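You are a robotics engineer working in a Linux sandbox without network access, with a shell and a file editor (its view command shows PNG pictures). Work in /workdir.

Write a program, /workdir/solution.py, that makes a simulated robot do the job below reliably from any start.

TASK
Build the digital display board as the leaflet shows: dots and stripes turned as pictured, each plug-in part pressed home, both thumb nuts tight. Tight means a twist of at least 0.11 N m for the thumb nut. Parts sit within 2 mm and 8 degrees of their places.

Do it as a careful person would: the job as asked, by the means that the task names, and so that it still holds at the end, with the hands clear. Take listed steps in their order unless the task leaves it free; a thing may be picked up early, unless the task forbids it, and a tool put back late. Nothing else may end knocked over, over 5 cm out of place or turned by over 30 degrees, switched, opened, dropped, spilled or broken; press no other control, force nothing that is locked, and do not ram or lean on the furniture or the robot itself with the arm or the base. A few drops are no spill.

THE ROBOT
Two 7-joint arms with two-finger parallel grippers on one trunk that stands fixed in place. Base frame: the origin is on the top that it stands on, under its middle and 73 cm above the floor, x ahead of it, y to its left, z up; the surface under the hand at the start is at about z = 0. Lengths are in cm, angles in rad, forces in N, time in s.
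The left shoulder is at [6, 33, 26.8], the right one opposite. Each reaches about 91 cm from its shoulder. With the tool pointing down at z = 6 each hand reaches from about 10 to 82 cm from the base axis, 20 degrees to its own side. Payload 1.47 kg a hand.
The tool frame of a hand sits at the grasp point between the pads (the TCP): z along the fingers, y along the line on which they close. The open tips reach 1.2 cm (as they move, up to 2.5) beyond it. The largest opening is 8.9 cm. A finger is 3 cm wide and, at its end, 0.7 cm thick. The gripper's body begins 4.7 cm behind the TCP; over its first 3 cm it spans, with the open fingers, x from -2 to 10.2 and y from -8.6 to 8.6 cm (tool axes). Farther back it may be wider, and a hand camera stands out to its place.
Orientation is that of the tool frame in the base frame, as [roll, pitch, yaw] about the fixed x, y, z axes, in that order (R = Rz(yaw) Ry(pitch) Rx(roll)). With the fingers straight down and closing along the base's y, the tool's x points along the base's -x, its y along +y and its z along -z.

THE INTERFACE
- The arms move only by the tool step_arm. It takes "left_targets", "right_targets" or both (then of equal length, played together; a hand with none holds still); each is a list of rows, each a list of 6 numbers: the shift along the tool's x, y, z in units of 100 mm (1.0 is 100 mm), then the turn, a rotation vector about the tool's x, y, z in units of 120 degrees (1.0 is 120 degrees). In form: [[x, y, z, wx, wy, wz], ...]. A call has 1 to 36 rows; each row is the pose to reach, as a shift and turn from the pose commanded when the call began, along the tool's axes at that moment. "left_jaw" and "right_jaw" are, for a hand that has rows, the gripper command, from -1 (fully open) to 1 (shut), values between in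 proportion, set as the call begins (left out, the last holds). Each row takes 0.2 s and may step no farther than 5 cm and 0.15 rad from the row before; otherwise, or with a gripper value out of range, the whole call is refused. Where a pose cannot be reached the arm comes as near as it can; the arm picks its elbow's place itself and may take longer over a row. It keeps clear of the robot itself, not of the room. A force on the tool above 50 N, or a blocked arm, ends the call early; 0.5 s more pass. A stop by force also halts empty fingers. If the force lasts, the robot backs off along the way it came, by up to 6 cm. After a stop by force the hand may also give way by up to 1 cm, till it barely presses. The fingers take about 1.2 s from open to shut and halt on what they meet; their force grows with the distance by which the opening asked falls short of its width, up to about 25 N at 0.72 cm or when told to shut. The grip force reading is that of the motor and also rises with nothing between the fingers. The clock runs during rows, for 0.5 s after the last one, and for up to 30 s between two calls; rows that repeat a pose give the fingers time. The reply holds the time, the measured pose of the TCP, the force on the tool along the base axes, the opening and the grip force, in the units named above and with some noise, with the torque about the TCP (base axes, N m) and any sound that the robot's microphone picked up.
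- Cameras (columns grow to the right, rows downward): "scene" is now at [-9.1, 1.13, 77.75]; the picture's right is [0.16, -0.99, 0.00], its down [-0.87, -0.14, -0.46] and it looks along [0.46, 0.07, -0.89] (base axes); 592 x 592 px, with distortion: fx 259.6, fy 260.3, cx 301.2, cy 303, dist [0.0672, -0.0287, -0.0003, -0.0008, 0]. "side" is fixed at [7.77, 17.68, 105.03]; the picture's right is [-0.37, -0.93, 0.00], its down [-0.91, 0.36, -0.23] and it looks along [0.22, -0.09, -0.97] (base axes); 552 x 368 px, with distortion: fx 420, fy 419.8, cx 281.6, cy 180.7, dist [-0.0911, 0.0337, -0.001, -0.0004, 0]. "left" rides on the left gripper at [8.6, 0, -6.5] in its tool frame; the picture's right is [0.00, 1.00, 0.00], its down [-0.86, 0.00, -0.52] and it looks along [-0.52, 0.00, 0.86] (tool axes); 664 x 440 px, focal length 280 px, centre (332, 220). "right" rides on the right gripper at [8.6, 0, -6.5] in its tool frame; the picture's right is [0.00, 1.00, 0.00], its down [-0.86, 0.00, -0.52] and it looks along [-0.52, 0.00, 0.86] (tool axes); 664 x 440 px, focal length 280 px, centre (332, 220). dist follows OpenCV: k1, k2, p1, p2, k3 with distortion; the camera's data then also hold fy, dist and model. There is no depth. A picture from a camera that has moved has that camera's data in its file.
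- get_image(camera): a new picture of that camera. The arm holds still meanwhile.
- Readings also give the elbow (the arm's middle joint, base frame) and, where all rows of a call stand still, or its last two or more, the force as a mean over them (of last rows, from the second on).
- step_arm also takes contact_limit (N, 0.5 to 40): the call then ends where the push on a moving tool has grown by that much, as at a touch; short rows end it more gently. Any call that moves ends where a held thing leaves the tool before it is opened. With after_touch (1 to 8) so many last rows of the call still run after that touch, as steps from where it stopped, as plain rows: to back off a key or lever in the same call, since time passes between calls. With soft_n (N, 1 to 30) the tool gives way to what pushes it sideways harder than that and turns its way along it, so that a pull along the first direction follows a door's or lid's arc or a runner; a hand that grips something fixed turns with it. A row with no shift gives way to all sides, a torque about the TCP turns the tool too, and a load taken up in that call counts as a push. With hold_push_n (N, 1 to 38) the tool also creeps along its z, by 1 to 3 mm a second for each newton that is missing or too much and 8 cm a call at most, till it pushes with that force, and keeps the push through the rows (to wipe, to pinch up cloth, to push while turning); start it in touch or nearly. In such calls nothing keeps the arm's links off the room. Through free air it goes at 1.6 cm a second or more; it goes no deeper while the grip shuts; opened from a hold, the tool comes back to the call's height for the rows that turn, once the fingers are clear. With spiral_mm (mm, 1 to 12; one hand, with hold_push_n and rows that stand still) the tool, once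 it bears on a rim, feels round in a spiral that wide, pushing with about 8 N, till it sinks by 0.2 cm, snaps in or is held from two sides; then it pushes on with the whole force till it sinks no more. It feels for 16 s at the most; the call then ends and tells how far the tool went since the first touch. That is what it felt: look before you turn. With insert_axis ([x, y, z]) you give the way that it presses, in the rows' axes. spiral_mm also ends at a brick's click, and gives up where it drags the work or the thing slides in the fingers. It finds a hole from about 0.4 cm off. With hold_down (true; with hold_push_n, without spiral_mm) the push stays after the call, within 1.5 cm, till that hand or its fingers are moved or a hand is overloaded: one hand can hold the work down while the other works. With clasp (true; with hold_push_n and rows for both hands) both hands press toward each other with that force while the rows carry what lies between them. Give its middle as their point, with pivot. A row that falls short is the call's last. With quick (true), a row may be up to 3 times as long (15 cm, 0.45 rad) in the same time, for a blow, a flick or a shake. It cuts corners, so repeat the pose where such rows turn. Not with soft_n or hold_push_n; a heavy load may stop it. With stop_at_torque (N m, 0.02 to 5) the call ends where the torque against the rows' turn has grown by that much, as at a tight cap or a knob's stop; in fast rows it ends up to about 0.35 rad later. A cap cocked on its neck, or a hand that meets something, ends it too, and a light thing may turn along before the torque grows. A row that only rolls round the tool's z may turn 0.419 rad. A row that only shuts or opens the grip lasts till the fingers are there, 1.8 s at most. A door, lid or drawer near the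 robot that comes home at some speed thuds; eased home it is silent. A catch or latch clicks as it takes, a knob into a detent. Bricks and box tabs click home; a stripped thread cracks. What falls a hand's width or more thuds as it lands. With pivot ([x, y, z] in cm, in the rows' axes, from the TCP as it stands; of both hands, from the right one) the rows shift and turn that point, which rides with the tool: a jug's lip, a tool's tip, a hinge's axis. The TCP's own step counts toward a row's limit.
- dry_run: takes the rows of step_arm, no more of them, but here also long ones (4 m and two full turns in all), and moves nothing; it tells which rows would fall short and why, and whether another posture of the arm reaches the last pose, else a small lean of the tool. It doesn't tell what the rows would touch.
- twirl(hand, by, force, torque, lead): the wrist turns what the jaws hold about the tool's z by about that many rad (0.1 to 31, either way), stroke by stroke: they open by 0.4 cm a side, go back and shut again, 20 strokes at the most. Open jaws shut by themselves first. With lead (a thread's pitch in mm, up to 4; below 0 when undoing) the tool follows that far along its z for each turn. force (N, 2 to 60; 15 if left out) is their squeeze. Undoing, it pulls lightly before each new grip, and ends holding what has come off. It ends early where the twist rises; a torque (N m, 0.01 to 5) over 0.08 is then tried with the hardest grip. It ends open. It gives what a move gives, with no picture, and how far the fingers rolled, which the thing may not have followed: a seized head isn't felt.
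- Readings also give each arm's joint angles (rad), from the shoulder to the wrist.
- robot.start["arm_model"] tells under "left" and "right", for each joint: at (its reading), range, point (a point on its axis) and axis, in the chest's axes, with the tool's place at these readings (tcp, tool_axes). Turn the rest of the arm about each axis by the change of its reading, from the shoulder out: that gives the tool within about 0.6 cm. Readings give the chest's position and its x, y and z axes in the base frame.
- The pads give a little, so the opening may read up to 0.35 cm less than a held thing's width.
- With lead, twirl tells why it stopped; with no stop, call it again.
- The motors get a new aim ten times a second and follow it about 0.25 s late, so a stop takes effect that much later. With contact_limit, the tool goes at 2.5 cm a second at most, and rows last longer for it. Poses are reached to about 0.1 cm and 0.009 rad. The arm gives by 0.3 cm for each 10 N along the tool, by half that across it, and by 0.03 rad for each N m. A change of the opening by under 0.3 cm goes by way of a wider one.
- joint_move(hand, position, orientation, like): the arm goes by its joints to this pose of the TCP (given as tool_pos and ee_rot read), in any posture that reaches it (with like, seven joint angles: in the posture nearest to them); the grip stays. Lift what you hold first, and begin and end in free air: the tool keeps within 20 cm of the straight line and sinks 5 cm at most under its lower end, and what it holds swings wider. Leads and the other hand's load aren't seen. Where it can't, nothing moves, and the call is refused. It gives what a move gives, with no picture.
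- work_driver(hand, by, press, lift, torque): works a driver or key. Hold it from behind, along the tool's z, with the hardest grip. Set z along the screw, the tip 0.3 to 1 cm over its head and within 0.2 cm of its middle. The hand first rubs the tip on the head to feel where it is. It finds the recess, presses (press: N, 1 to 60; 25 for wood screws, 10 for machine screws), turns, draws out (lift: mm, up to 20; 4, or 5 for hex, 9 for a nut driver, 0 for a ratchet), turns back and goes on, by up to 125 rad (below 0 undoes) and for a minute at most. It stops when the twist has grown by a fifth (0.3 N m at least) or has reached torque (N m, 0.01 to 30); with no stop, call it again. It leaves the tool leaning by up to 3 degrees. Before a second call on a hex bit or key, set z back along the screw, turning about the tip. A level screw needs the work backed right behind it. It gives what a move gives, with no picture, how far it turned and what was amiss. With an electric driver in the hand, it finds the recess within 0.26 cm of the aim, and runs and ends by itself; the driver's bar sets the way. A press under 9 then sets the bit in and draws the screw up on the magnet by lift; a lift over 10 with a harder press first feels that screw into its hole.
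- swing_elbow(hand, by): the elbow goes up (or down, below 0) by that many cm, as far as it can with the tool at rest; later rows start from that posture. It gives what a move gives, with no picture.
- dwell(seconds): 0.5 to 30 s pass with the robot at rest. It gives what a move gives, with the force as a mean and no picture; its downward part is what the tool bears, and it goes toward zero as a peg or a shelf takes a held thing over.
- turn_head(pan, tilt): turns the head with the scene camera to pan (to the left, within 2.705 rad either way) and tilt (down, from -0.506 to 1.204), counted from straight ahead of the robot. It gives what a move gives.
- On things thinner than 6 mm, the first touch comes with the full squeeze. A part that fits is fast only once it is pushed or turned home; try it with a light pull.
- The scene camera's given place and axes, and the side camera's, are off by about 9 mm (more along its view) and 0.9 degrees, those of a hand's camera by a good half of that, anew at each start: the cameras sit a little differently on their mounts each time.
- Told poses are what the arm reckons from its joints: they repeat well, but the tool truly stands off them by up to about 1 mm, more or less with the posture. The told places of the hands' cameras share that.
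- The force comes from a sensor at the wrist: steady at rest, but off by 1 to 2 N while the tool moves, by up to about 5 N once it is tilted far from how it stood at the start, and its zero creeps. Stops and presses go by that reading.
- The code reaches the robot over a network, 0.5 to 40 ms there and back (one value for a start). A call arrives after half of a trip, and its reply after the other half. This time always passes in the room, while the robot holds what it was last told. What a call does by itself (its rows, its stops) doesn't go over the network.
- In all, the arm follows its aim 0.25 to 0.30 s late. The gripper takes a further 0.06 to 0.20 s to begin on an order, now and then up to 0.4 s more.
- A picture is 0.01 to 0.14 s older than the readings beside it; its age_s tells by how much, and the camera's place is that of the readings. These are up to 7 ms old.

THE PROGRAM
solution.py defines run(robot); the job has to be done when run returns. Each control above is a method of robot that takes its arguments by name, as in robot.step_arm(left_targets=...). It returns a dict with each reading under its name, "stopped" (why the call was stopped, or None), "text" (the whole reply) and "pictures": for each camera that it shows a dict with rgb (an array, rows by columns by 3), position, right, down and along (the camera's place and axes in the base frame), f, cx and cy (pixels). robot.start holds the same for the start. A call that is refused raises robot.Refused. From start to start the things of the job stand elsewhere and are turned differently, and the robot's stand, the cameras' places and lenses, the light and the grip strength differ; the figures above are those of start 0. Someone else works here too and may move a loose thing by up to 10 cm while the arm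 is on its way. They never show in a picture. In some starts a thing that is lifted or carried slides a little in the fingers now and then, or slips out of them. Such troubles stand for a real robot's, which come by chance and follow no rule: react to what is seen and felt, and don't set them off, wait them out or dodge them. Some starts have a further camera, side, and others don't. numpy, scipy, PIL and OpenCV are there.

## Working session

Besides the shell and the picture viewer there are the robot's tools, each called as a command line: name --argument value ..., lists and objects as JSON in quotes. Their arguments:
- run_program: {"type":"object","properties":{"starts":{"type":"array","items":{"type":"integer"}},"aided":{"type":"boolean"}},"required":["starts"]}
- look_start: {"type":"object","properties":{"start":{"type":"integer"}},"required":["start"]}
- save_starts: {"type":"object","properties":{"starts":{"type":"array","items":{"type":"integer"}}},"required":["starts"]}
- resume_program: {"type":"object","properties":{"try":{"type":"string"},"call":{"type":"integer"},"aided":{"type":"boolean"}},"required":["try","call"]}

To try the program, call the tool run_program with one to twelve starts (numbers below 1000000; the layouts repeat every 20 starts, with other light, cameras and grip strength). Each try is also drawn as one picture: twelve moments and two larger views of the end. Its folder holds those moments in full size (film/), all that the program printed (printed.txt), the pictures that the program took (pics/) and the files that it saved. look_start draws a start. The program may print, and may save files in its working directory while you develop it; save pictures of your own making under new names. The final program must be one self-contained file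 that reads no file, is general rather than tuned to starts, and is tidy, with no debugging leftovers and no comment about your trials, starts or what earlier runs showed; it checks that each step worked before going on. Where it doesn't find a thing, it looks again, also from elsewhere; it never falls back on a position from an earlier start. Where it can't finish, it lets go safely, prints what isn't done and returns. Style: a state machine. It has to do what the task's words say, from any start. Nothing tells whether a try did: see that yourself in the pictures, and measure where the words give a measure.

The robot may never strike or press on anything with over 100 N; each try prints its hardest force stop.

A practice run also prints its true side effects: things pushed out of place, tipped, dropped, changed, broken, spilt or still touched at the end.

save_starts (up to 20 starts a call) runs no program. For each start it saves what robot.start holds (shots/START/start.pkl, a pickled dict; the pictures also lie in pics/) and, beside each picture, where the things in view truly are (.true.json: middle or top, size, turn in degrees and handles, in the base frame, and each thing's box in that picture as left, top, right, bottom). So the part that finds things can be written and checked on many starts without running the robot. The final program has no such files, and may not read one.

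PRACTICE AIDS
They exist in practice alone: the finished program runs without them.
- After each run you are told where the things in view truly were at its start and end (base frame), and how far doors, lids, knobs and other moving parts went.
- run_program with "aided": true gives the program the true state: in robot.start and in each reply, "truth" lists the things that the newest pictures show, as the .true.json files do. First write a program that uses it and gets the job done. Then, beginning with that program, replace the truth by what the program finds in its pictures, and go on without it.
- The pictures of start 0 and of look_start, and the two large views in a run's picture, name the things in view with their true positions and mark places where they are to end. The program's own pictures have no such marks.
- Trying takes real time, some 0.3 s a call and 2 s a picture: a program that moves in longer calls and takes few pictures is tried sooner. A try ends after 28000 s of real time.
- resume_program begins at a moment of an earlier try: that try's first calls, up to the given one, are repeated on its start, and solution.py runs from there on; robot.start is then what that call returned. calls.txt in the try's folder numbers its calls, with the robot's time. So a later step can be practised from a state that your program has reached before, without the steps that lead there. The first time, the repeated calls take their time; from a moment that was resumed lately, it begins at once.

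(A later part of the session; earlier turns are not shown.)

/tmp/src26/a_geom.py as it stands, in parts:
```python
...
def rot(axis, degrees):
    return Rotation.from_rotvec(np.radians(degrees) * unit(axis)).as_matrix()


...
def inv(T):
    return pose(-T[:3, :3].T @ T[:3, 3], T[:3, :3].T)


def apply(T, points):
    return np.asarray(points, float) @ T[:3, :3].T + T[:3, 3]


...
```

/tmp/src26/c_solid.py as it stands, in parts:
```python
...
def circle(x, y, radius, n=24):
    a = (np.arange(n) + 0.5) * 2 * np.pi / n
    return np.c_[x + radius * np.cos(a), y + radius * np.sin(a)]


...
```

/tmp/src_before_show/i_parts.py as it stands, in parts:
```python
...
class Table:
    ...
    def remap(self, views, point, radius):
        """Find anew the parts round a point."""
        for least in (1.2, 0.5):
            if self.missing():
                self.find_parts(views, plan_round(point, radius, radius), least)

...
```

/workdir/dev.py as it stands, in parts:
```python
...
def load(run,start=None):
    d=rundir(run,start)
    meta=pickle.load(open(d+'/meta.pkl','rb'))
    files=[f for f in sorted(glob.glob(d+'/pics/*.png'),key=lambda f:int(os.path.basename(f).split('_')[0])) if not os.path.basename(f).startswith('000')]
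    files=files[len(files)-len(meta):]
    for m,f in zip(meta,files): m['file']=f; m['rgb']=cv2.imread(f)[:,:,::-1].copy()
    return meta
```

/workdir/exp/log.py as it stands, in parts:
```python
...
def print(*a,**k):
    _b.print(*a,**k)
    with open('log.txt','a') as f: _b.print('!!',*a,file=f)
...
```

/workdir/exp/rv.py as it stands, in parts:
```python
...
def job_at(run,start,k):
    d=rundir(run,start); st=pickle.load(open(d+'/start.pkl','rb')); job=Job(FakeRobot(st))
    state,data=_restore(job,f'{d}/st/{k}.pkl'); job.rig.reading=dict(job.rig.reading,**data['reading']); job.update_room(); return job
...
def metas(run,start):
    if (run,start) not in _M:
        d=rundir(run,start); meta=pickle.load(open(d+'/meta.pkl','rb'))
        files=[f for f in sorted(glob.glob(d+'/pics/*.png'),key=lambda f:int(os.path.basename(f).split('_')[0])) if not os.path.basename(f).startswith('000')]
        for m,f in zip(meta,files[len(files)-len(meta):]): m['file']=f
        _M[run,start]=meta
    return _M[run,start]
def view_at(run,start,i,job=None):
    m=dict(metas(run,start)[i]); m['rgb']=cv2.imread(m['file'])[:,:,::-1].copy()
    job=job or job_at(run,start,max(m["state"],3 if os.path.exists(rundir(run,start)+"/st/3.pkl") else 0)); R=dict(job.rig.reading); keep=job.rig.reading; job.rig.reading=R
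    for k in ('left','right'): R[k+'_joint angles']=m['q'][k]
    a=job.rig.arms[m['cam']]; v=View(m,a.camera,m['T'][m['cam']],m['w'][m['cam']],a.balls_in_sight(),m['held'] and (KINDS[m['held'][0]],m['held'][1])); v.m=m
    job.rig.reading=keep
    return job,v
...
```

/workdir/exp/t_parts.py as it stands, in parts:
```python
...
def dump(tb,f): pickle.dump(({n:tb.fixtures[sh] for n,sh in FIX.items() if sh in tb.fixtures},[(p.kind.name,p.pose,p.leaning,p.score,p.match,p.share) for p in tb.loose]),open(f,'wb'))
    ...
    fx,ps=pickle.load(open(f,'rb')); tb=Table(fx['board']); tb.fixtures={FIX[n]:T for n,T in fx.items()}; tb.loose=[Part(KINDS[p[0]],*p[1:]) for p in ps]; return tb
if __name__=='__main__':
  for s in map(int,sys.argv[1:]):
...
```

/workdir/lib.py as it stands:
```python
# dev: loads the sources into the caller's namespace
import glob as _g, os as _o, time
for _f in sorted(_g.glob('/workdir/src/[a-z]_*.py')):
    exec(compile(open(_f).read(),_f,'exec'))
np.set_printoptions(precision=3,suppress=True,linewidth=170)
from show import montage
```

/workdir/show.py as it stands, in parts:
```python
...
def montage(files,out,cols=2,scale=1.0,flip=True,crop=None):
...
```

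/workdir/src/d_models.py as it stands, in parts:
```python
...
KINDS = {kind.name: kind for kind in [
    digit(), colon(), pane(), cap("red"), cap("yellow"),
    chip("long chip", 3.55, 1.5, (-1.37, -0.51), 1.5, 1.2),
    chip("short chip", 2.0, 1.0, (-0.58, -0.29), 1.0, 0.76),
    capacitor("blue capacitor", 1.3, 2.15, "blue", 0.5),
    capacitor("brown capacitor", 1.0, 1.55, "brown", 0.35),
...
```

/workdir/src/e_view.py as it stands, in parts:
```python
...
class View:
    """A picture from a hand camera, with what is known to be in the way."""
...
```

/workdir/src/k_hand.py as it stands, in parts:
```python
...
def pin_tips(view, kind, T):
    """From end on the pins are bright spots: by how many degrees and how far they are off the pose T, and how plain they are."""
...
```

```bash
cd /workdir && cat src/d_models.py; cat exp/rv.py exp/see.py
```

```text
# ----------------------------------------------------------------------------
# The kit, the fixtures and the hand
# ----------------------------------------------------------------------------

PIN = 0.55
PCB_TOP, SOCKET_TOP, TIGHT_NUT = 1.6, 2.2, 3.55
STUDS = {"left": -7.9, "right": 7.9}
FULL_OPENING = 8.89


@dataclass(eq=False)
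class Kind:
    """A sort of part. Its frame stands at its foot; a round body has its axis along z."""

    name: str
    size: tuple
    solids: list
    pins: list = ()
    round: bool = False
    spins: int = 1
    flips: bool = False
    dotted: bool = False  # its last solid is a dot that tells which way round it is

    def __post_init__(self):
        self.middle = np.array([0, 0, PIN * bool(self.pins) + self.size[2] / 2])
        self.half = np.array(self.size) / 2
        self.body = Shape(self.solids)
        self.shape = Shape(self.solids + list(self.pins))
        flips = [np.eye(3), rot(X, 180)][:1 + self.flips]
        self.same = [self.turned(rot(Z, 360 * i / self.spins) @ R) for i in range(self.spins) for R in flips]
        self.rests, self.firmness = self._rests()

    def turned(self, R):
        return pose(self.middle) @ pose(R=R) @ pose(-self.middle)

    def _rests(self):
        """The poses in which the part lies on a level surface with its middle above the origin, and how firmly."""
        rests, firmness = [], []
        corners = self.shape.corners - self.middle
        for facet in ConvexHull(corners).equations:
            up, height = -facet[:3], -facet[3]
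            R = Rotation.align_vectors([Z], [up])[0].as_matrix()
            feet = (corners[corners @ up < 0.02 - height] @ R[:2].T).astype(np.float32)
            margin = cv2.pointPolygonTest(cv2.convexHull(feet), (0, 0), True)
            if self.round and abs(up[2]) < 0.05:
                up, R, margin = Y, rot(X, 90), 0.2 * self.size[2]
            known = any(up @ (rest @ T)[2, :3] > 0.99 for rest in rests for T in self.same)
            if height < 2 and (margin > 0.145 * height or up[2] > 0.999) and not known:
                rests.append(pose(height * Z, R) @ pose(-self.middle))
                firmness.append(margin / height)
        return rests, firmness


def block(length, width, height, paint, top=None, x=0, y=0, z=0, **flags):
    return prism(oblong(x, y, length, width), z, z + height, paint, top, **flags)


def disc(diameter, height, paint, top=None, bottom=None, x=0, y=0, z=0, n=24):
    return prism(circle(x, y, diameter / 2, n), z, z + height, paint, top, bottom)


def dot(x, y, diameter, z, paint):
    return mark(circle(x, y, diameter / 2, 12), z, paint)


def combs(length, apart):
    return [block(length, 0.08, PIN, "pins", y=y, thin=True) for y in (-apart / 2, apart / 2)]


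def legs(span, count=2):
    return [block(0.1, 0.1, PIN, "wire", x=x) for x in np.linspace(-span / 2, span / 2, count)]


def digit():
    top = PIN + 0.85
    bars = [oblong(0.11 * y - 0.065, y, 1.0, 0.26) for y in (-1.19, 0, 1.19)]
    bars += [[(x + 0.11 * b + a, b) for a, b in oblong(0, y, 0.26, 0.95)] for x in (-0.63, 0.52) for y in (-0.6, 0.6)]
    marks = [mark(bar, top, "white") for bar in bars] + [dot(0.9, -1.24, 0.36, top, "red")]
    return Kind("digit", (2.5, 3.4, 0.85), [block(2.5, 3.4, 0.85, "grey", "face", z=PIN), *marks], combs(1.2, 2.54), dotted=True)


def colon():
    marks = [dot(0, y, 0.38, PIN + 0.85, "white") for y in (-0.6, 0.6)]
    return Kind("colon", (1.0, 3.4, 0.85), [block(1.0, 3.4, 0.85, "grey", "black", z=PIN), *marks], combs(0.45, 2.54), spins=2)


def chip(name, length, width, spot, text, rows):
    marks = [mark(oblong(0.2, 0, text, 0.33), PIN + 0.45, "text"), dot(*spot, 0.3, PIN + 0.45, "white")]
    return Kind(name, (length, width, 0.45), [block(length, width, 0.45, "black", z=PIN), *marks], combs(length - 0.35, rows), dotted=True)


def capacitor(name, diameter, height, paint, apart):
    sleeve = ["stripe" if abs(i - 13) <= 1 else paint for i in range(27)]
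    marks = [dot(0, 0, 0.8 * diameter, PIN + height, "lid"), mark(oblong(-0.45 * diameter, 0, 0.1 * diameter, 0.32 * diameter), PIN + height, "stripe")]
    return Kind(name, (diameter, diameter, height), [disc(diameter, height, sleeve, z=PIN, n=27), *marks], legs(apart), round=True)


def ring(name, diameter, height, paint, top, hole):
    mouth = dot(0, 0, hole, height, "hole")
    solids = [disc(diameter, height, paint, top, top), mouth, mouth.moved(pose(height * Z, rot(X, 180)))]
    return Kind(name, (diameter, diameter, height), solids, round=True, spins=24, flips=True)


def cap(paint):
    solids = [disc(1.28, 0.92, paint), dot(0, 0, 0.45, 0, "hole").moved(pose(R=rot(X, 180)))]
    return Kind(f"{paint} cap", (1.28, 1.28, 0.92), solids, round=True, spins=24)


def pane():
    outline = [(i * x, j * y) for i, j in ((1, 1), (-1, 1), (-1, -1), (1, -1)) for x, y in ((8.8, 1.85), (8.55, 2.1))[::i * j]]
    holes = [dot(x, 0, 0.48, 0.25, "hole") for x in (-7.9, 7.9)]
    return Kind("pane", (17.6, 4.2, 0.25), [prism(outline, 0, 0.25, "glass"), *holes], spins=2)


KINDS = {kind.name: kind for kind in [
    digit(), colon(), pane(), cap("red"), cap("yellow"),
    chip("long chip", 3.55, 1.5, (-1.37, -0.51), 1.5, 1.2),
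    chip("short chip", 2.0, 1.0, (-0.58, -0.29), 1.0, 0.76),
    capacitor("blue capacitor", 1.3, 2.15, "blue", 0.5),
    capacitor("brown capacitor", 1.0, 1.55, "brown", 0.35),
    Kind("relay", (1.9, 1.5, 1.45), [block(1.9, 1.5, 1.45, "orange", z=PIN)], combs(1.25, 1.0), spins=2),
    Kind("buzzer", (1.6, 1.6, 0.95), [disc(1.6, 0.95, "black", z=PIN), dot(0, 0, 0.26, PIN + 0.95, "pit")], legs(0.7, 3),
         round=True, spins=2),
    Kind("fuse", (0.62, 0.62, 3.2), [disc(0.62, 0.6, "metal", n=12), disc(0.58, 2.0, "white", z=0.6, n=12),
                                     disc(0.62, 0.6, "metal", z=2.6, n=12)], round=True, spins=24, flips=True),
    Kind("cell", (2.0, 2.0, 0.32), [disc(2.0, 0.32, "metal", "mirror", "mirror")], round=True, spins=24, flips=True),
    ring("spacer", 1.1, 1.7, "nylon", "white", 0.5),
    ring("nut", 1.8, 0.72, "knurl", "brass", 0.44),
]}


@dataclass(eq=False)
class Seat:
    """Where a part belongs in the board's frame: x runs to the right and y to the back."""

    label: str
    kind: Kind
    place: np.ndarray
    entry: float = PIN  # how far above its place the part first meets the board
    push: float = 14.0  # the force that sends it home, N
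    snaps: bool = True
    drop: float = 0.0  # how far above its place it may be let go


def lying(name, x, y, z, R):
    """The pose of a part on its side, from its middle."""
    return pose([x, y, z], R) @ pose(-KINDS[name].middle)


def seat(label, name, x, y, z=SOCKET_TOP - PIN, R=None, **how):
    return Seat(label, KINDS[name], pose([x, y, z]) if R is None else lying(name, x, y, z, R), **how)


SEATS = [
    *[seat(f"digit {i + 1}", "digit", x, 3.3) for i, x in enumerate((-5.1, -2.2, 2.2, 5.1))],
    seat("colon", "colon", 0, 3.3),
    seat("long chip", "long chip", -5.2, -1.2), seat("short chip", "short chip", -0.4, -1.2),
    seat("brown capacitor", "brown capacitor", 6.8, -1.2), seat("blue capacitor", "blue capacitor", 3.4, -1.2),
    seat("buzzer", "buzzer", -3.4, -4.3), seat("relay", "relay", -6.8, -4.3),
    seat("fuse", "fuse", 0.1, -4.3, 2.4, rot(Y, 90) @ rot(Z, 90), entry=0.5),
    seat("cell", "cell", 3.5, -4.3, 2.6, rot(X, 90), entry=0.9, push=4, snaps=False, drop=0.5),
    *[seat(f"{paint} cap", f"{paint} cap", x, -4.3, 2.05, entry=0.45, push=17) for paint, x in (("red", 6.1), ("yellow", 8.3))],
    *[seat(f"{side} spacer", "spacer", x, 3.3, PCB_TOP, entry=2.95, push=4, snaps=False, drop=1.0) for side, x in STUDS.items()],
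    seat("pane", "pane", 0, 3.3, 3.3, entry=1.25, push=4, snaps=False),
    *[seat(f"{side} nut", "nut", x, 3.3, 3.9, entry=0.65, push=4, snaps=False) for side, x in STUDS.items()],
]

# Where the rack keeps parts, in its own frame.
HOMES = {"pane": pose([0, 4.2, 2]), "fuse": lying("fuse", 0.45, -4.8, 2, rot(Y, 90) @ rot(Z, 90)), "cell": lying("cell", 5.4, -4.8, 2, rot(X, 90))}


def socket(x, y, length, width, slot, apart, foot=PCB_TOP, paint="black"):
    slots = [mark(oblong(x, y + dy, slot, 0.16), foot + 0.6, "pit") for dy in {-apart / 2, apart / 2}]
    return [block(length, width, 0.6, paint, x=x, y=y, z=foot), *slots]


def board_shape():
    solids = [block(23.35, 13.1, 0.5, "navy", y=0.15)]
    for i in (-1, 1):
        for j in (-1, 1):
            solids += [block(0.5, 1.7, 1.22, "navy", x=9.8 * i, y=0.15 + 5.7 * j, z=0.5),
                       block(1.2, 0.5, 1.22, "navy", x=8.95 * i, y=0.15 + 6.3 * j, z=0.5)]
        solids += [dot(10.8 * i, 0.15, 0.8, 0.5, "metal"), disc(0.36, 2.95, "metal", x=7.9 * i, y=3.3, z=PCB_TOP, n=8),
                   block(0.5, 0.9, 0.9, "metal", x=0.1 + i, y=-4.3, z=PCB_TOP, thin=True),
                   block(0.1, 0.6, 1.0, "metal", x=0.1 + 1.73 * i, y=-4.3, z=PCB_TOP, thin=True),
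                   block(1.2, 1.2, 0.43, "black", x=7.2 + 1.1 * i, y=-4.3, z=PCB_TOP),
                   disc(0.4, 0.47, "metal", x=7.2 + 1.1 * i, y=-4.3, z=2.03, n=8)]
    solids += [block(19, 12, 0.16, "green", y=0.15, z=PCB_TOP - 0.16), block(2.6, 0.9, 0.9, "black", x=3.5, y=-4.3, z=PCB_TOP)]
    for row in [(x, 3.3, 2.3, 3.2, 1.32, 2.54) for x in (-5.1, -2.2, 2.2, 5.1)] + [
            (0, 3.3, 1.0, 3.2, 0.56, 2.54), (-5.2, -1.2, 3.8, 1.8, 3.35, 1.2), (-0.4, -1.2, 2.2, 1.3, 1.75, 0.76),
            (3.4, -1.2, 1.3, 0.9, 0.65, 0), (6.8, -1.2, 1.1, 0.9, 0.49, 0), (-6.8, -4.3, 2.1, 1.7, 1.35, 1.0),
            (-3.4, -4.3, 1.5, 1.0, 0.9, 0)]:
        solids += socket(*row)
    return Shape(solids, 0.25)


def foam_shape():
    solids = [block(18, 13.6, 1.0, "pink")]
    for row in [(x, 4.0, 2.5, 3.4, 1.35, 2.54) for x in (-6.6, -2.2, 2.2, 6.6)] + [
            (-7.0, -2.6, 1.2, 3.4, 0.6, 2.54), (-2.0, -0.4, 4.0, 2.0, 3.4, 1.2), (2.8, -0.4, 1.5, 1.1, 0.7, 0),
            (6.8, -0.4, 1.3, 1.1, 0.55, 0), (-2.0, -4.4, 2.4, 1.5, 1.8, 0.76), (2.8, -4.4, 2.3, 1.9, 1.4, 1.0),
            (6.8, -4.4, 1.7, 1.2, 0.95, 0)]:
        solids += socket(*row, foot=1.0, paint="pink")
    return Shape(solids, 0.3)


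def rack_shape():
    solids = [block(19, 13.6, 1.0, "pine"), block(2.9, 1.1, 0.8, "pine", x=5.4, y=-4.8, z=1)]
    for i in (-1, 1):
        solids += [block(0.75, 3.2, 1.0, "pine", x=5.5 * i, y=4.2, z=1), block(0.35, 1.25, 0.9, "pine", x=0.45 + i, y=-4.8, z=1),
                   disc(0.3, 0.8, "pine", x=-5.4 + 1.8 * i, y=-0.6, z=1, n=6)]
    return Shape(solids, 0.3)


BOARD, FOAM, RACK = board_shape(), foam_shape(), rack_shape()
LEAFLET = Shape([prism([(0, 0), (22, 0), (22, 34), (20, 34)], -21, 21, "print").moved(pose(R=rot(X, 90)))], 0.5)
FULL_RACK = Shape(RACK.solids + [KINDS["pane"].solids[0].moved(HOMES["pane"])], 0.3)


# The camera mast and the columns of the arms.
POSTS = np.array([[0, 0, 0], [6, 33, 0], [6, -33, 0]])
STAND = Shape([disc(9.9, 5.5, "black", n=16), disc(7, 9, "black", n=12), block(20, 5.3, 2.6, "black", x=-2.7, z=8.1),
               disc(4, 75, "black", n=8).moved(pose([-0.5, 0, 10], rot(Y, -9))),
               *[disc(width, height, "paper", x=x, y=y, n=16) for x, y, _ in POSTS[1:] for width, height in ((9.6, 20), (12.8, 1.2))]], 0.3)


def room_shape(board, leaflets):
    """What the arms keep clear of, from the board's place and the poses that the leaflet may have."""
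    walls = [block(400, 100, 280, "paper", y=board[1] + 61.5 + 50, z=-80), block(100, 400, 280, "paper", x=board[0] + 39 + 50, z=-80)]
    columns = [disc(14.8, 20, "paper", x=x, y=y, n=16) for x, y, _ in POSTS[1:]]  # the robot keeps this far from itself
    return Shape(walls + columns + STAND.solids[:4] + [solid.moved(T) for T in leaflets for solid in LEAFLET.solids])


# Spheres round the hand in the tool frame (x, y, z, radius); the last HAND_TIPS are the fingers.
HAND_BALLS = np.array([[0, 0, -13, 5], [0, 2.5, -8.5, 4], [0, -2.5, -8.5, 4], [0, 6, -5, 2.6], [0, -6, -5, 2.6],
                       [8.9, 0, -6.8, 2.3], [6, 0, -10, 2.3], [0, 2.5, -2, 2.2], [0, -2.5, -2, 2.2], [0, 0, 0.8, 1.7]])
HAND_TIPS = 3


def fingertip(opening):
    """How far the fingers reach beyond the TCP."""
    return np.sqrt(5.5 ** 2 - (opening / 2 - 0.9) ** 2) - 3.03


def finger_solids(opening):
    """The plate, the rib and the links of both fingers, in the tool frame."""
    y, z = 0.51 * opening - 0.014, fingertip(opening)

    def rib(half, outline):
        return prism(outline, -half, half, "black").moved(pose(R=np.array([Y, Z, X]).T))

    plate = [(-1.6, z - 4.1), (-1.6, z - 0.23), (-1.37, z), (1.37, z), (1.6, z - 0.23), (1.6, z - 4.1)]
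    finger = [prism(plate, -y - 0.62, -y, "black").moved(pose(R=rot(X, 90))),
              rib(0.8, oblong(y + 0.96, z - 2.4, 0.69, 2.48)),
              rib(2.3, [(y + 0.1, z - 4.4), (y + 0.7, z - 3.9), (y + 1.5, z - 4.2), (y + 1.6, z - 5.0), (2.7, -7.5), (0.3, -7.5)]),
              rib(1.1, [(y, z - 3.4), (y + 1.5, z - 3.4), (0.6 * y + 4.5, -5.5), (0.6 * y + 0.7, -5.5)])]
    return finger + [solid.moved(pose(R=rot(Z, 180))) for solid in finger]
"""dev: rebuild views and job state of a logged run"""
from data import *
exec(open('/workdir/exp/log.py').read().split('RESUME=None')[0].split('_look=Arm.look')[0].replace('def print(','def _p(').replace('def note(','def _n('))
def note(*a): print('  .',*a)
class FakeRobot:
    Refused=type('Refused',(Exception,),{})
    def __init__(s,st): s.start=st
def job_at(run,start,k):
    d=rundir(run,start); st=pickle.load(open(d+'/start.pkl','rb')); job=Job(FakeRobot(st))
    state,data=_restore(job,f'{d}/st/{k}.pkl'); job.rig.reading=dict(job.rig.reading,**data['reading']); job.update_room(); return job
_M={}
def metas(run,start):
    if (run,start) not in _M:
        d=rundir(run,start); meta=pickle.load(open(d+'/meta.pkl','rb'))
        files=[f for f in sorted(glob.glob(d+'/pics/*.png'),key=lambda f:int(os.path.basename(f).split('_')[0])) if not os.path.basename(f).startswith('000')]
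        for m,f in zip(meta,files[len(files)-len(meta):]): m['file']=f
        _M[run,start]=meta
    return _M[run,start]
def view_at(run,start,i,job=None):
    m=dict(metas(run,start)[i]); m['rgb']=cv2.imread(m['file'])[:,:,::-1].copy()
    job=job or job_at(run,start,max(m["state"],3 if os.path.exists(rundir(run,start)+"/st/3.pkl") else 0)); R=dict(job.rig.reading); keep=job.rig.reading; job.rig.reading=R
    for k in ('left','right'): R[k+'_joint angles']=m['q'][k]
    a=job.rig.arms[m['cam']]; v=View(m,a.camera,m['T'][m['cam']],m['w'][m['cam']],a.balls_in_sight(),m['held'] and (KINDS[m['held'][0]],m['held'][1])); v.m=m
    job.rig.reading=keep
    return job,v
import lib; lib.note=note
def _leans(T): R=T[:3,:3]; return f'{heading(R[:,0]):.0f}/{np.degrees(np.arctan2(R[2,0],-R[2,2])):.0f}/{np.degrees(np.arcsin(R[2,1])):.0f}'
leans=_leans
from rv import *
import sys,argparse
a=argparse.ArgumentParser(); a.add_argument('p',nargs='+'); a.add_argument('-k',type=int,default=3); a.add_argument('-w',type=int,default=100); a.add_argument('-c',type=int,default=2); a.add_argument('-n',action='store_true'); a.add_argument('-g',type=float,default=.7); a.add_argument('-a')
a=a.parse_args(); ims=[]
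for p in a.p:
    run,start,i=map(int,p.split(':')); job,v=view_at(run,start,i)
    items=[t for t in job.table.things() if t[0] is not LEAFLET]+([(v.held[0].shape,v.tool@v.held[1])] if v.held else [])
    c=np.array([float(x) for x in a.a.split(',')]) if a.a else apply(v.tool@v.held[1],v.held[0].middle) if v.held else job.part.middle if job.part else apply(v.tool,[0,0,4])
    im=overlay(v,[] if a.n else items,a.k,c,a.w,a.g); cv2.putText(im,p,(4,16),0,.5,(0,255,255),1); ims.append(im)
montage(ims,'v/m.png',a.c,1,False)
```

```bash
cd /workdir && cat > exp/pins_data.py <<'E'
from rv import *
import re
out=[]
for run,starts in ((29,(62,63,64,65,66,69,70,73,74,75,79)),(26,(120,41,48,51,57,59))):
  for s in starts:
    ms=metas(run,s); by={}
    for i,m in enumerate(ms):
        if m['tag'].startswith('SHOW'): by.setdefault(m['state'],[]).append(i)
    for k,idx in by.items():
        job=job_at(run,s,k); m=ms[idx[0]]; kind=KINDS[m['other_held'][0]]; other='left' if m['cam']=='right' else 'right'
        vs=[view_at(run,s,i,job)[1] for i in idx]
        T=m['T'][other]@m['other_held'][1]
        tr=[t for t in (m['truth'] or []) ]
        out.append(dict(run=run,s=s,k=k,kind=kind.name,T=T,tool=m['T'][other],w=m['w'][other],idx=idx,truth=[mm['truth'] for mm in (ms[i] for i in idx)],views=[(v.rgb,v.eye) for v in vs]))
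pickle.dump(out,open('/tmp/pins.pkl','wb')); print(len(out))
print(out[0]['truth'][0])
E
./py exp/pins_data.py; cat src/e_view.py
```

```text
78
[{'name': 'coin cell', 'centre': [19.8, -38.6, 2.0], 'size': [2.0, 0.3, 2.0], 'yaw': -90.0, 'tilt': 6, 'foot_top_z': [0.9, 3.1]}, {'name': 'white spacer', 'centre': [33.5, -9.0, 0.9], 'size': [1.1, 1.1, 1.7], 'yaw': -105.0, 'tilt': 0, 'foot_top_z': [0.0, 1.7]}, {'name': 'white spacer', 'centre': [33.6, -20.2, 0.9], 'size': [1.1, 1.1, 1.7], 'yaw': -118.0, 'tilt': 0, 'foot_top_z': [0.0, 1.7]}, {'name': 'red window pane', 'centre': [28.8, -33.3, 2.1], 'size': [17.6, 4.2, 0.2], 'yaw': -90.0, 'tilt': 0, 'foot_top_z': [2.0, 2.3]}, {'name': 'digit module', 'centre': [26.3, -9.9, 2.4], 'size': [2.5, 3.4, 1.4], 'yaw': -90.0, 'tilt': 0, 'foot_top_z': [1.7, 3.1]}, {'name': 'digit module', 'centre': [26.3, -12.8, 2.4], 'size': [2.5, 3.4, 1.4], 'yaw': -90.0, 'tilt': 0, 'foot_top_z': [1.7, 3.2]}, {'name': 'digit module', 'centre': [26.3, -2.7, 2.4], 'size': [2.5, 3.4, 1.4], 'yaw': -90.0, 'tilt': 0, 'foot_top_z': [1.7, 3.1]}, {'name': 'digit module', 'centre': [26.3, -5.6, 2.4], 'size': [2.5, 3.4, 1.4], 'yaw': -90.0, 'tilt': 0, 'foot_top_z': [1.7, 3.1]}, {'name': 'colon module', 'centre': [26.3, -7.8, 2.4], 'size': [1.0, 3.4, 1.4], 'yaw': 90.0, 'tilt': 0, 'foot_top_z': [1.6, 3.1]}, {'name': 'long chip', 'centre': [21.8, -2.6, 2.2], 'size': [3.6, 1.5, 1.0], 'yaw': -90.0, 'tilt': 1, 'foot_top_z': [1.7, 2.7]}, {'name': 'short chip', 'centre': [21.8, -7.4, 2.1], 'size': [2.0, 1.0, 1.0], 'yaw': -90.0, 'tilt': 1, 'foot_top_z': [1.6, 2.7]}, {'name': 'blue capacitor', 'centre': [27.0, 33.1, 0.7], 'size': [1.3, 1.3, 2.7], 'yaw': -53.0, 'tilt': 90, 'foot_top_z': [-0.2, 1.5]}, {'name': 'brown capacitor', 'centre': [36.0, -1.1, 18.9], 'size': [1.0, 1.0,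 2.1], 'yaw': -1.0, 'tilt': 90, 'foot_top_z': [18.4, 19.5]}, {'name': 'orange relay', 'centre': [14.3, 19.2, 0.8], 'size': [1.9, 1.5, 2.0], 'yaw': 59.0, 'tilt': 90, 'foot_top_z': [0.0, 1.5]}, {'name': 'buzzer module', 'centre': [35.5, 4.1, 0.8], 'size': [1.6, 1.6, 1.5], 'yaw': 94.0, 'tilt': 0, 'foot_top_z': [0.0, 1.5]}, {'name': 'white fuse', 'centre': [19.7, -33.7, 2.0], 'size': [3.2, 0.6, 0.6], 'yaw': -90.0, 'tilt': 14, 'foot_top_z': [1.6, 2.4]}]

# ----------------------------------------------------------------------------
# Pictures
# ----------------------------------------------------------------------------

# How each paint looks: mean and spread of log red/green, log green/blue and log brightness against the table nearby.
LOOKS = {
    "wood": [(0.25, 0.29, 0.0, 0.03, 0.04, 0.08, 0.97), (0.22, 0.21, -0.03, 0.03, 0.05, 0.14, 0.03)],
    "pine": [(0.23, 0.31, 0.02, 0.03, 0.04, 0.11, 1.0)],
    "pink": [(0.39, -0.05, 0.08, 0.03, 0.03, 0.1, 1.0)],
    "green": [(-0.41, 0.29, -0.43, 0.07, 0.04, 0.1, 0.49), (-0.58, 0.38, -0.44, 0.06, 0.04, 0.1, 0.31),
              (-0.23, 0.18, -0.32, 0.08, 0.05, 0.19, 0.2)],
    "navy": [(-0.2, -0.3, -0.33, 0.04, 0.04, 0.11, 0.52), (-0.11, -0.22, -0.36, 0.04, 0.04, 0.12, 0.48)],
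    "paper": [(0.03, 0.02, 0.25, 0.04, 0.04, 0.2, 1.0)],
    "print": [(0.03, 0.02, 0.25, 0.04, 0.04, 0.2, 0.5), (-0.3, 0.2, -0.3, 0.3, 0.2, 0.4, 0.5)],
    "black": [(0.05, -0.01, -0.62, 0.03, 0.03, 0.17, 0.79), (0.18, 0.15, -0.44, 0.04, 0.06, 0.31, 0.16),
              (0.06, 0.02, -0.13, 0.03, 0.03, 0.33, 0.06)],
    "face": [(0.07, 0.02, -0.6, 0.04, 0.04, 0.16, 0.67), (0.08, 0.05, 0.07, 0.03, 0.03, 0.35, 0.33)],
    "white": [(0.06, 0.04, 0.49, 0.03, 0.03, 0.14, 0.87), (0.06, 0.03, -0.35, 0.03, 0.03, 0.33, 0.13)],
    "grey": [(0.07, 0.02, 0.38, 0.03, 0.04, 0.17, 0.84), (0.0, -0.08, 0.12, 0.04, 0.04, 0.31, 0.16)],
    "text": [(0.04, 0.02, 0.02, 0.02, 0.03, 0.17, 0.76), (0.05, 0.0, -0.51, 0.03, 0.03, 0.16, 0.24)],
    "red": [(0.95, 0.14, -0.35, 0.08, 0.06, 0.13, 0.6), (0.61, 0.13, -0.11, 0.17, 0.11, 0.22, 0.4)],
    "yellow": [(0.2, 0.94, 0.13, 0.03, 0.14, 0.12, 0.71), (0.17, 0.58, 0.27, 0.05, 0.18, 0.15, 0.29)],
    "orange": [(0.41, 0.79, 0.04, 0.04, 0.14, 0.13, 0.76), (0.32, 0.42, 0.16, 0.04, 0.09, 0.18, 0.24)],
    "blue": [(-0.29, -0.52, -0.25, 0.08, 0.05, 0.14, 0.45), (-0.11, -0.39, -0.05, 0.07, 0.08, 0.2, 0.23),
             (0.06, -0.16, 0.16, 0.08, 0.13, 0.25, 0.14), (-0.02, -0.56, -0.15, 0.1, 0.07, 0.15, 0.18)],
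    "brown": [(0.54, 0.21, -0.43, 0.07, 0.06, 0.14, 0.64), (0.28, 0.11, 0.0, 0.09, 0.07, 0.19, 0.36)],
    "stripe": [(0.06, 0.0, 0.45, 0.04, 0.05, 0.15, 0.92), (0.0, -0.18, 0.13, 0.04, 0.07, 0.25, 0.08)],
    "metal": [(0.06, 0.01, 0.31, 0.04, 0.04, 0.2, 0.68), (0.17, 0.16, 0.12, 0.03, 0.05, 0.21, 0.27),
              (-0.06, -0.02, -0.08, 0.07, 0.09, 0.29, 0.05)],
    "lid": [(0.2, 0.14, 0.14, 0.04, 0.07, 0.15, 0.52), (0.07, -0.01, 0.41, 0.03, 0.05, 0.18, 0.48)],
    "nylon": [(0.07, 0.04, 0.4, 0.03, 0.04, 0.14, 0.7), (0.12, 0.12, 0.31, 0.03, 0.04, 0.19, 0.3)],
    "wire": [(0.2, 0.15, -0.07, 0.04, 0.06, 0.22, 0.55), (0.08, 0.01, 0.39, 0.04, 0.05, 0.23, 0.29),
             (0.12, -0.1, -0.2, 0.1, 0.1, 0.24, 0.16)],
    "mirror": [(0.16, 0.2, 0.32, 0.03, 0.03, 0.13, 0.6), (0.16, 0.2, 0.32, 0.03, 0.03, 0.13, 0.3),
               (0.09, 0.04, 0.42, 0.03, 0.04, 0.13, 0.1)],
    "brass": [(0.25, 0.66, -0.09, 0.03, 0.08, 0.21, 0.79), (0.05, 0.29, 0.55, 0.05, 0.22, 0.14, 0.21)],
    "knurl": [(0.37, 0.9, -0.2, 0.03, 0.13, 0.13, 0.57), (0.24, 0.45, 0.16, 0.04, 0.16, 0.13, 0.43)],
    "glass": [(1.05, 0.16, -1.33, 0.02, 0.07, 0.16, 0.5), (0.92, 0.11, -1.1, 0.1, 0.09, 0.24, 0.2),
              (0.56, 0.04, -1.2, 0.13, 0.05, 0.22, 0.3)],
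    "hole": [(0.05, 0.06, -0.11, 0.03, 0.04, 0.47, 0.77), (0.26, 0.73, -0.39, 0.05, 0.15, 0.29, 0.23)],
    "pit": [(0.05, -0.01, -1.05, 0.03, 0.03, 0.38, 0.91), (0.57, -0.08, -0.74, 0.11, 0.03, 0.35, 0.09)],
    "pins": [(0.16, 0.14, -0.16, 0.03, 0.04, 0.29, 0.55), (0.12, 0.05, -0.58, 0.04, 0.05, 0.25, 0.1),
             (0.25, 0.3, -0.05, 0.04, 0.06, 0.19, 0.1), (0.06, 0.02, 0.42, 0.04, 0.04, 0.22, 0.2), (0.08, 0.05, 0.9, 0.04, 0.05, 0.22, 0.05)],
}
PAINTS = list(LOOKS)
# Shade darkens a paint, tints it like the table and blurs its hue. Odds of each depth of it on level, slanted and upright faces:
SHADES, SHADE_BLURS = (np.outer([0, 0.25, 0.5, 0.75, 1, 1.25], change) for change in ([0.11, 0.13, -0.7], [0.06, 0.06, 0]))
SHADE_ODDS = np.array([[0.85, 0.1, 0.03, 0.012, 0.005, 0.003], [0.3, 0.3, 0.2, 0.12, 0.06, 0.02], [0.03, 0.08, 0.17, 0.3, 0.3, 0.12]])
# The large surfaces by which the light is judged (table, foam, board, fixture): mean look and spread of the hue.
GROUNDS = np.float32([[0.25, 0.3, 0, 0.035, 0.04], [0.39, -0.04, 0.06, 0.04, 0.04], [-0.45, 0.33, -0.45, 0.16, 0.08], [-0.16, -0.26, -0.38, 0.07, 0.06]])

# Colours are binned, more finely near that of the table; the last bin stands for pixels that tell nothing.
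BINS = np.array([44, 44, 28])
BIN_MIDDLE, BIN_SCALE, BIN_STEP = np.array([0.2, 0.2, -0.3]), np.array([0.2, 0.2, 1.0]), np.array([0.1, 0.11, 0.085])
BLIND = BINS.prod()


def colour_bins(features):
    index = np.clip(np.arcsinh((features - BIN_MIDDLE) / BIN_SCALE) / BIN_STEP + BINS / 2, 0, BINS - 1).astype(np.uint16)
    return ((index[..., 0] * BINS[1] + index[..., 1]) * BINS[2] + index[..., 2]).astype(np.uint16)


def paint_costs():
    """For each paint, slope of the face and colour bin, how unlikely the face is to look like that."""
    scales = [BIN_MIDDLE[i] + BIN_SCALE[i] * np.sinh((np.arange(BINS[i]) + 0.5 - BINS[i] / 2) * BIN_STEP[i]) for i in range(3)]
    table = np.zeros((len(PAINTS), len(SHADE_ODDS), BLIND + 1), np.float32)
    for rows, blobs in zip(table, LOOKS.values()):
        blobs = np.array(blobs)
        means, spreads = blobs[:, :3] + SHADES[:, None], np.hypot(blobs[:, 3:6], SHADE_BLURS[:, None])
        bells = [np.exp(-0.5 * ((scales[i] - means[..., i, None]) / spreads[..., i, None]) ** 2) / spreads[..., i, None] for i in range(3)]
        density = np.einsum("k,ska,skb,skc->sabc", blobs[:, 6], *bells).reshape(len(SHADES), -1)
        rows[:, :-1] = -np.log(SHADE_ODDS @ density + 3)
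    return table.reshape(-1, BLIND + 1)


COSTS = paint_costs()


def look_of(paints, upward):
    """The rows of COSTS for paints on faces whose normals have these upward parts."""
    return 3 * paints + (upward < 0.85) + (upward < 0.3)


def log_colour(rgb):
    r, g, b = cv2.split(np.log(cv2.GaussianBlur(rgb.astype(np.float32), (0, 0), 0.6) + 8))
    return cv2.merge([r - g, g - b, (r + 2 * g + b) / 4])


def colour_cast(colour):
    """By how much a picture's hues are off, going by the table, the paper and the other large surfaces."""
    chroma = colour[::5, ::5, :2][colour[::5, ::5, 2] > np.log(55)]
    hues = np.arange(-1.2, 1.21, 0.02)
    counts = np.histogram2d(*chroma.T, [hues, hues])[0].astype(np.float32)
    grid = np.stack(np.meshgrid(hues[20:-20], hues[20:-20], indexing="ij"), -1)
    surfaces = np.vstack([GROUNDS, LOOKS["paper"][0][:5]])
    odds = np.exp(-0.5 * (((grid[:, :, None] - surfaces[:, :2]) / surfaces[:, 3:]) ** 2).sum(3)) @ [60, 10, 8, 8, 35]
    fit = cv2.matchTemplate(counts, np.log1p(odds).astype(np.float32), cv2.TM_CCORR)
    casts = grid[:len(fit), :len(fit)] + 0.41
    cast = casts.reshape(-1, 2)[np.argmax(fit * np.exp(-np.sum(casts ** 2, 2)))]
    table = np.linalg.norm(chroma - GROUNDS[0, :2] - cast, axis=1) < 0.08
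    return np.float32(np.median(chroma[table], axis=0) - GROUNDS[0, :2] if table.any() else cast)


def told_pose(picture):
    axes = np.array([picture["right"], picture["down"], picture["along"]], float).T
    return pose(picture["position"], Rotation.from_matrix(axes).as_matrix())


class Camera:
    """A hand camera: where the robot says it is mounted, how far off it truly sits, and its colour cast."""

    def __init__(self, picture, tool):
        self.told_mount = inv(tool) @ told_pose(picture)
        self.error = np.eye(4)
        self.focal, self.centre = float(picture["f"]), np.float32([picture["cx"], picture["cy"]]) - 0.5
        self.casts = []

    def balance(self, colour):
        """Take the colour cast out of a picture, going by this and the first few others."""
        if len(self.casts) < 9:
            self.casts.append(colour_cast(colour))
        colour[..., :2] -= np.median(self.casts, axis=0)


class View:
    """A picture from a hand camera, with what is known to be in the way."""

    def __init__(self, picture, camera, tool, opening, balls, held=None):
        self.rgb = np.asarray(picture["rgb"])
        self.smooth = cv2.GaussianBlur(self.rgb, (0, 0), 0.7)
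        self.camera, self.opening, self.balls = camera, opening, balls
        self.tool, self.held = tool, held
        self.size = np.array(self.rgb.shape[1::-1])
        self.blocked = self.colours = self.bins = self.ground = None
        self.develop()

    eye = property(lambda self: self.tool @ self.camera.told_mount @ self.camera.error)

    def develop(self):
        self.blocked = self._blocked()
        self.colours = self._colours()

    def pixels(self, local):
        return local[..., :2] / np.maximum(local[..., 2:], 0.5) * self.camera.focal + self.camera.centre

    def project(self, points):
        return self.pixels(apply(inv(self.eye), points))

    def rays(self, pixels):
        flat = (np.asarray(pixels, float) - self.camera.centre) / self.camera.focal
        return unit(np.concatenate([flat, np.ones_like(flat[..., :1])], -1)) @ self.eye[:3, :3].T

    def at_height(self, pixels, z):
        rays, origin = self.rays(pixels), self.eye[:3, 3]
        return origin + rays * (z - origin[2]) / np.minimum(rays[..., 2:], -1e-3)

    def offsets(self, pixels):
        """Places in the flattened picture; those outside it fall on its blind border."""
        u, v = (np.clip(pixels[..., i] + 0.5, 0, self.size[i] - 1).astype(np.int32) for i in (0, 1))
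        return v * np.int32(self.size[0]) + u

    def sees(self, points):
        return ~self.blocked.ravel()[self.offsets(self.project(points))]

    def grid(self, step):
        return np.stack(np.meshgrid(*[(np.arange(n // step) + 0.5) * step - 0.5 for n in self.size]), -1)

    def enlarged(self, coarse):
        return cv2.resize(coarse, tuple(self.size), interpolation=cv2.INTER_LINEAR)

    def draw(self, canvas, solids, T, value=None):
        """Fill in the faces that the solids turn to the camera, with the value or their paints."""
        local = inv(self.eye) @ T
        eye = inv(local)[:3, 3]
        for solid in solids:
            corners = apply(local, solid.corners)
            for k in np.flatnonzero(solid.normals @ eye > solid.offsets):
                loop = in_front(corners[solid.faces[k]])
                if len(loop) > 2:
                    outline = np.round(self.pixels(loop) * 8).astype(np.int32)
                    look = look_of(PAINTS.index(solid.paints[k]), T[2, :3] @ solid.normals[k])
                    cv2.fillConvexPoly(canvas, outline, int(look) if value is None else value, shift=3)

    def expect(self, things):
        """Work out how well the table and the things on it, as (shape, pose) from the bottom up, explain each pixel."""
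        self.bins = self.colours.copy()
        paints = np.full(self.bins.shape, look_of(PAINTS.index("wood"), 1), np.uint8)
        for shape, T in things:
            self.draw(paints, shape.in_drawing_order(apply(inv(T), self.eye[:3, 3])), T)
        near = np.ones((3, 3), np.uint8)
        layers = paints, cv2.dilate(paints, near), cv2.erode(paints, near)
        self.ground = np.minimum.reduce([COSTS[layer, self.bins] for layer in layers]).astype(np.float16)
        for shape, T in things:
            if shape is LEAFLET:
                self.overlook(shape.solids, shifted(T, -0.3 * T[:3, 0]))
        return paints

    def overlook(self, solids, T):
        """From now on the pixels that show these solids tell nothing."""
        mask = np.zeros(self.bins.shape, np.uint8)
        self.draw(mask, solids, T, 1)
        covered = cv2.dilate(mask, np.ones((5, 5), np.uint8)) > 0
        self.bins[covered], self.ground[covered] = BLIND, 0

    def _blocked(self):
        """The pixels that show the robot itself or what it holds."""
        rays = self.rays(self.grid(4))
        reach = self.balls[:, :3] - self.eye[:3, 3]
        along = rays @ reach.T
        arms = ((np.sum(reach ** 2, 1) - along ** 2 < self.balls[:, 3] ** 2) & (along > 0)).any(2)
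        mask = self.enlarged(arms.astype(np.uint8))
        self.draw(mask, STAND.solids, np.eye(4), 1)
        self.draw(mask, finger_solids(self.opening), self.tool, 1)
        if self.held:
            self.draw(mask, self.held[0].shape.solids, self.tool @ self.held[1], 1)
        mask = cv2.dilate(mask, np.ones((9, 9) if self.camera.error[:3, 3].any() else (29, 29), np.uint8))
        mask[[0, -1]] = mask[:, [0, -1]] = 1
        return mask > 0

    def _colours(self):
        """Each pixel's colour, with the light that falls there taken out."""
        colour = log_colour(self.rgb)
        self.camera.balance(colour)
        small = colour[2::4, 2::4]
        match = np.exp(-0.25 * (((small[:, :, None, :2] - GROUNDS[:, :2]) / GROUNDS[:, 3:]) ** 2).sum(3))
        samples, trust = small[..., 2] - GROUNDS[match.argmax(2), 2], match.max(2) * ~self.blocked[2::4, 2::4]
        light = np.full_like(samples, np.sum(samples * trust) / (trust.sum() + 1e-6))
        for blur, slack in ((12, 1.0), (5, 0.35), (3, 0.2)):
            weight = trust * np.exp(-0.5 * ((samples - light) / slack) ** 2)
            light = (cv2.GaussianBlur(samples * weight, (0, 0), blur) + 0.02 * light) / (cv2.GaussianBlur(weight, (0, 0), blur) + 0.02)
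        colour[..., 2] -= self.enlarged(light)
        return np.where(self.blocked, BLIND, colour_bins(colour)).astype(np.uint16)


def in_front(loop, near=1.0):
    """The part of a polygon, in camera axes, that lies in front of the camera."""
    if loop[:, 2].min() >= near:
        return loop
    kept = []
    for a, b in zip(loop, np.roll(loop, -1, 0)):
        if a[2] >= near:
            kept.append(a)
        if (a[2] < near) != (b[2] < near):
            kept.append(a + (b - a) * (near - a[2]) / (b[2] - a[2]))
    return np.array(kept)
```

```bash
cd /workdir && cat > exp/t_pins.py <<'E'
from rv import *
import sys
D=pickle.load(open('/tmp/pins.pkl','rb'))
class V:
    def __init__(s,rgb,eye): s.rgb=rgb; s.eye=eye; s.smooth=cv2.GaussianBlur(rgb,(0,0),.7); s.size=np.array(rgb.shape[1::-1])
    def project(s,p):
        l=apply(inv(s.eye),p); return l[...,:2]/np.maximum(l[...,2:],.5)*280+np.float32([331.5,219.5])
    offsets=View.offsets
for d in D: d['V']=[V(*v) for v in d['views']]
if __name__=='__main__':
  ims=[]
  sel=[d for d in D if d['run']==29 and sys.argv[1] in d['kind']][int(sys.argv[2]):int(sys.argv[3])]
  for d in sel:
    kind=KINDS[d['kind']]
    for v in d['V'][:2]:
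        grid=0.01*np.stack(np.meshgrid(*[np.arange(-110,111)]*2,[0]),-1)[:,:,0]
        im=cv2.remap(v.rgb,v.project(apply(d['T'],grid)).astype(np.float32),None,cv2.INTER_CUBIC)
        im=np.ascontiguousarray((255*(im/255.)**.6).astype(np.uint8)[:,:,::-1])
        t,sh,pl=pin_tips(v,kind,d['T'])
        for pin in kind.pins:
            c=(rot(Z,t)[:2]@pin.corners.mean(0)+sh[:2])/.01+110; cv2.circle(im,tuple(int(x) for x in c),10,(0,255,0),1)
        cv2.putText(im,f"{d['s']}:{d['k']} {t} {pl:.2f}",(2,12),0,.45,(0,255,255),1); ims.append(im)
  montage(ims,'v/m.png',6,1,False)
E
./py exp/t_pins.py blue 0 12
```

```text
(no output)
```

View /workdir/v/m.png

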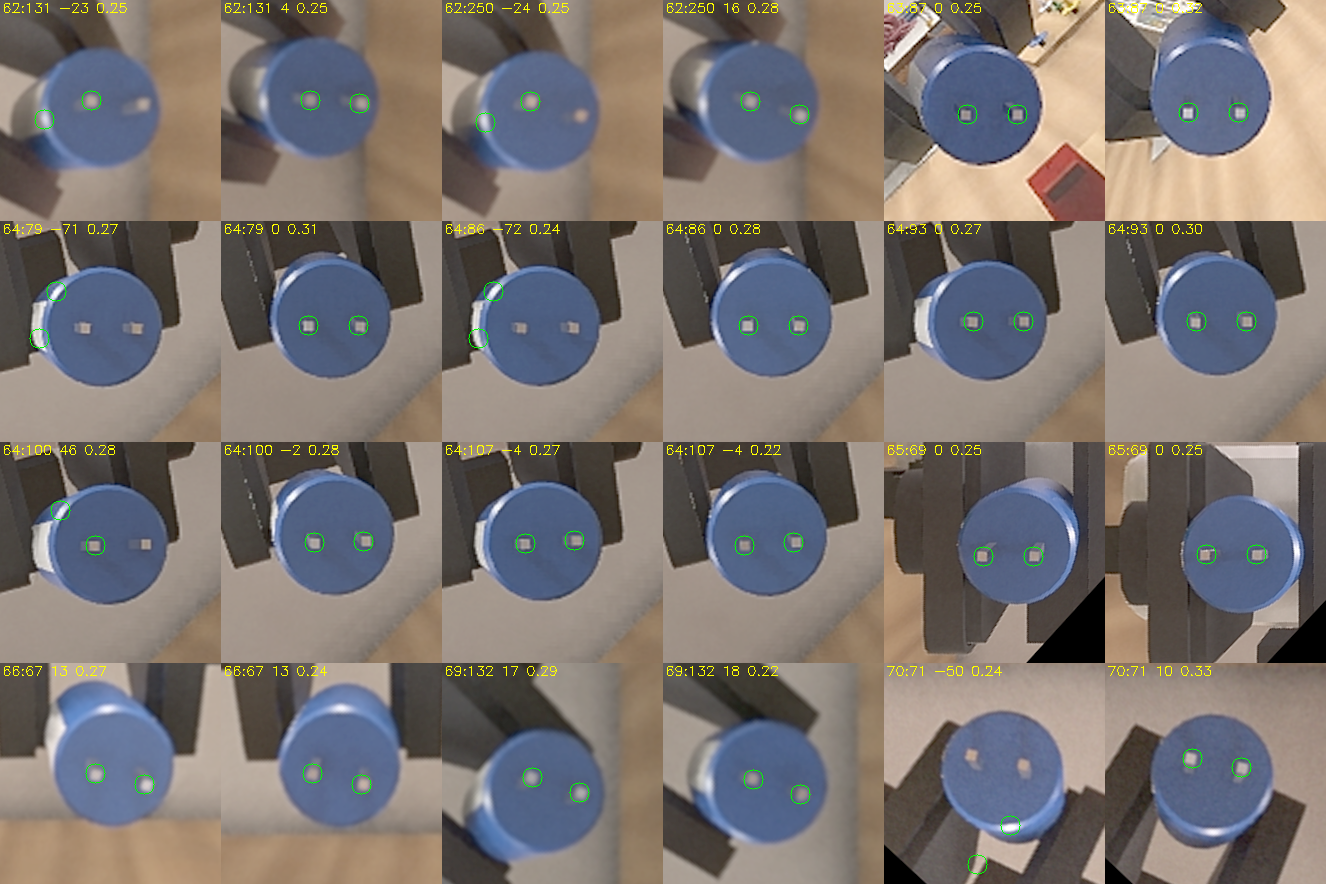

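```bash
cd /workdir && ./py exp/t_pins.py brown 0 15
```

```text
(no output)
```

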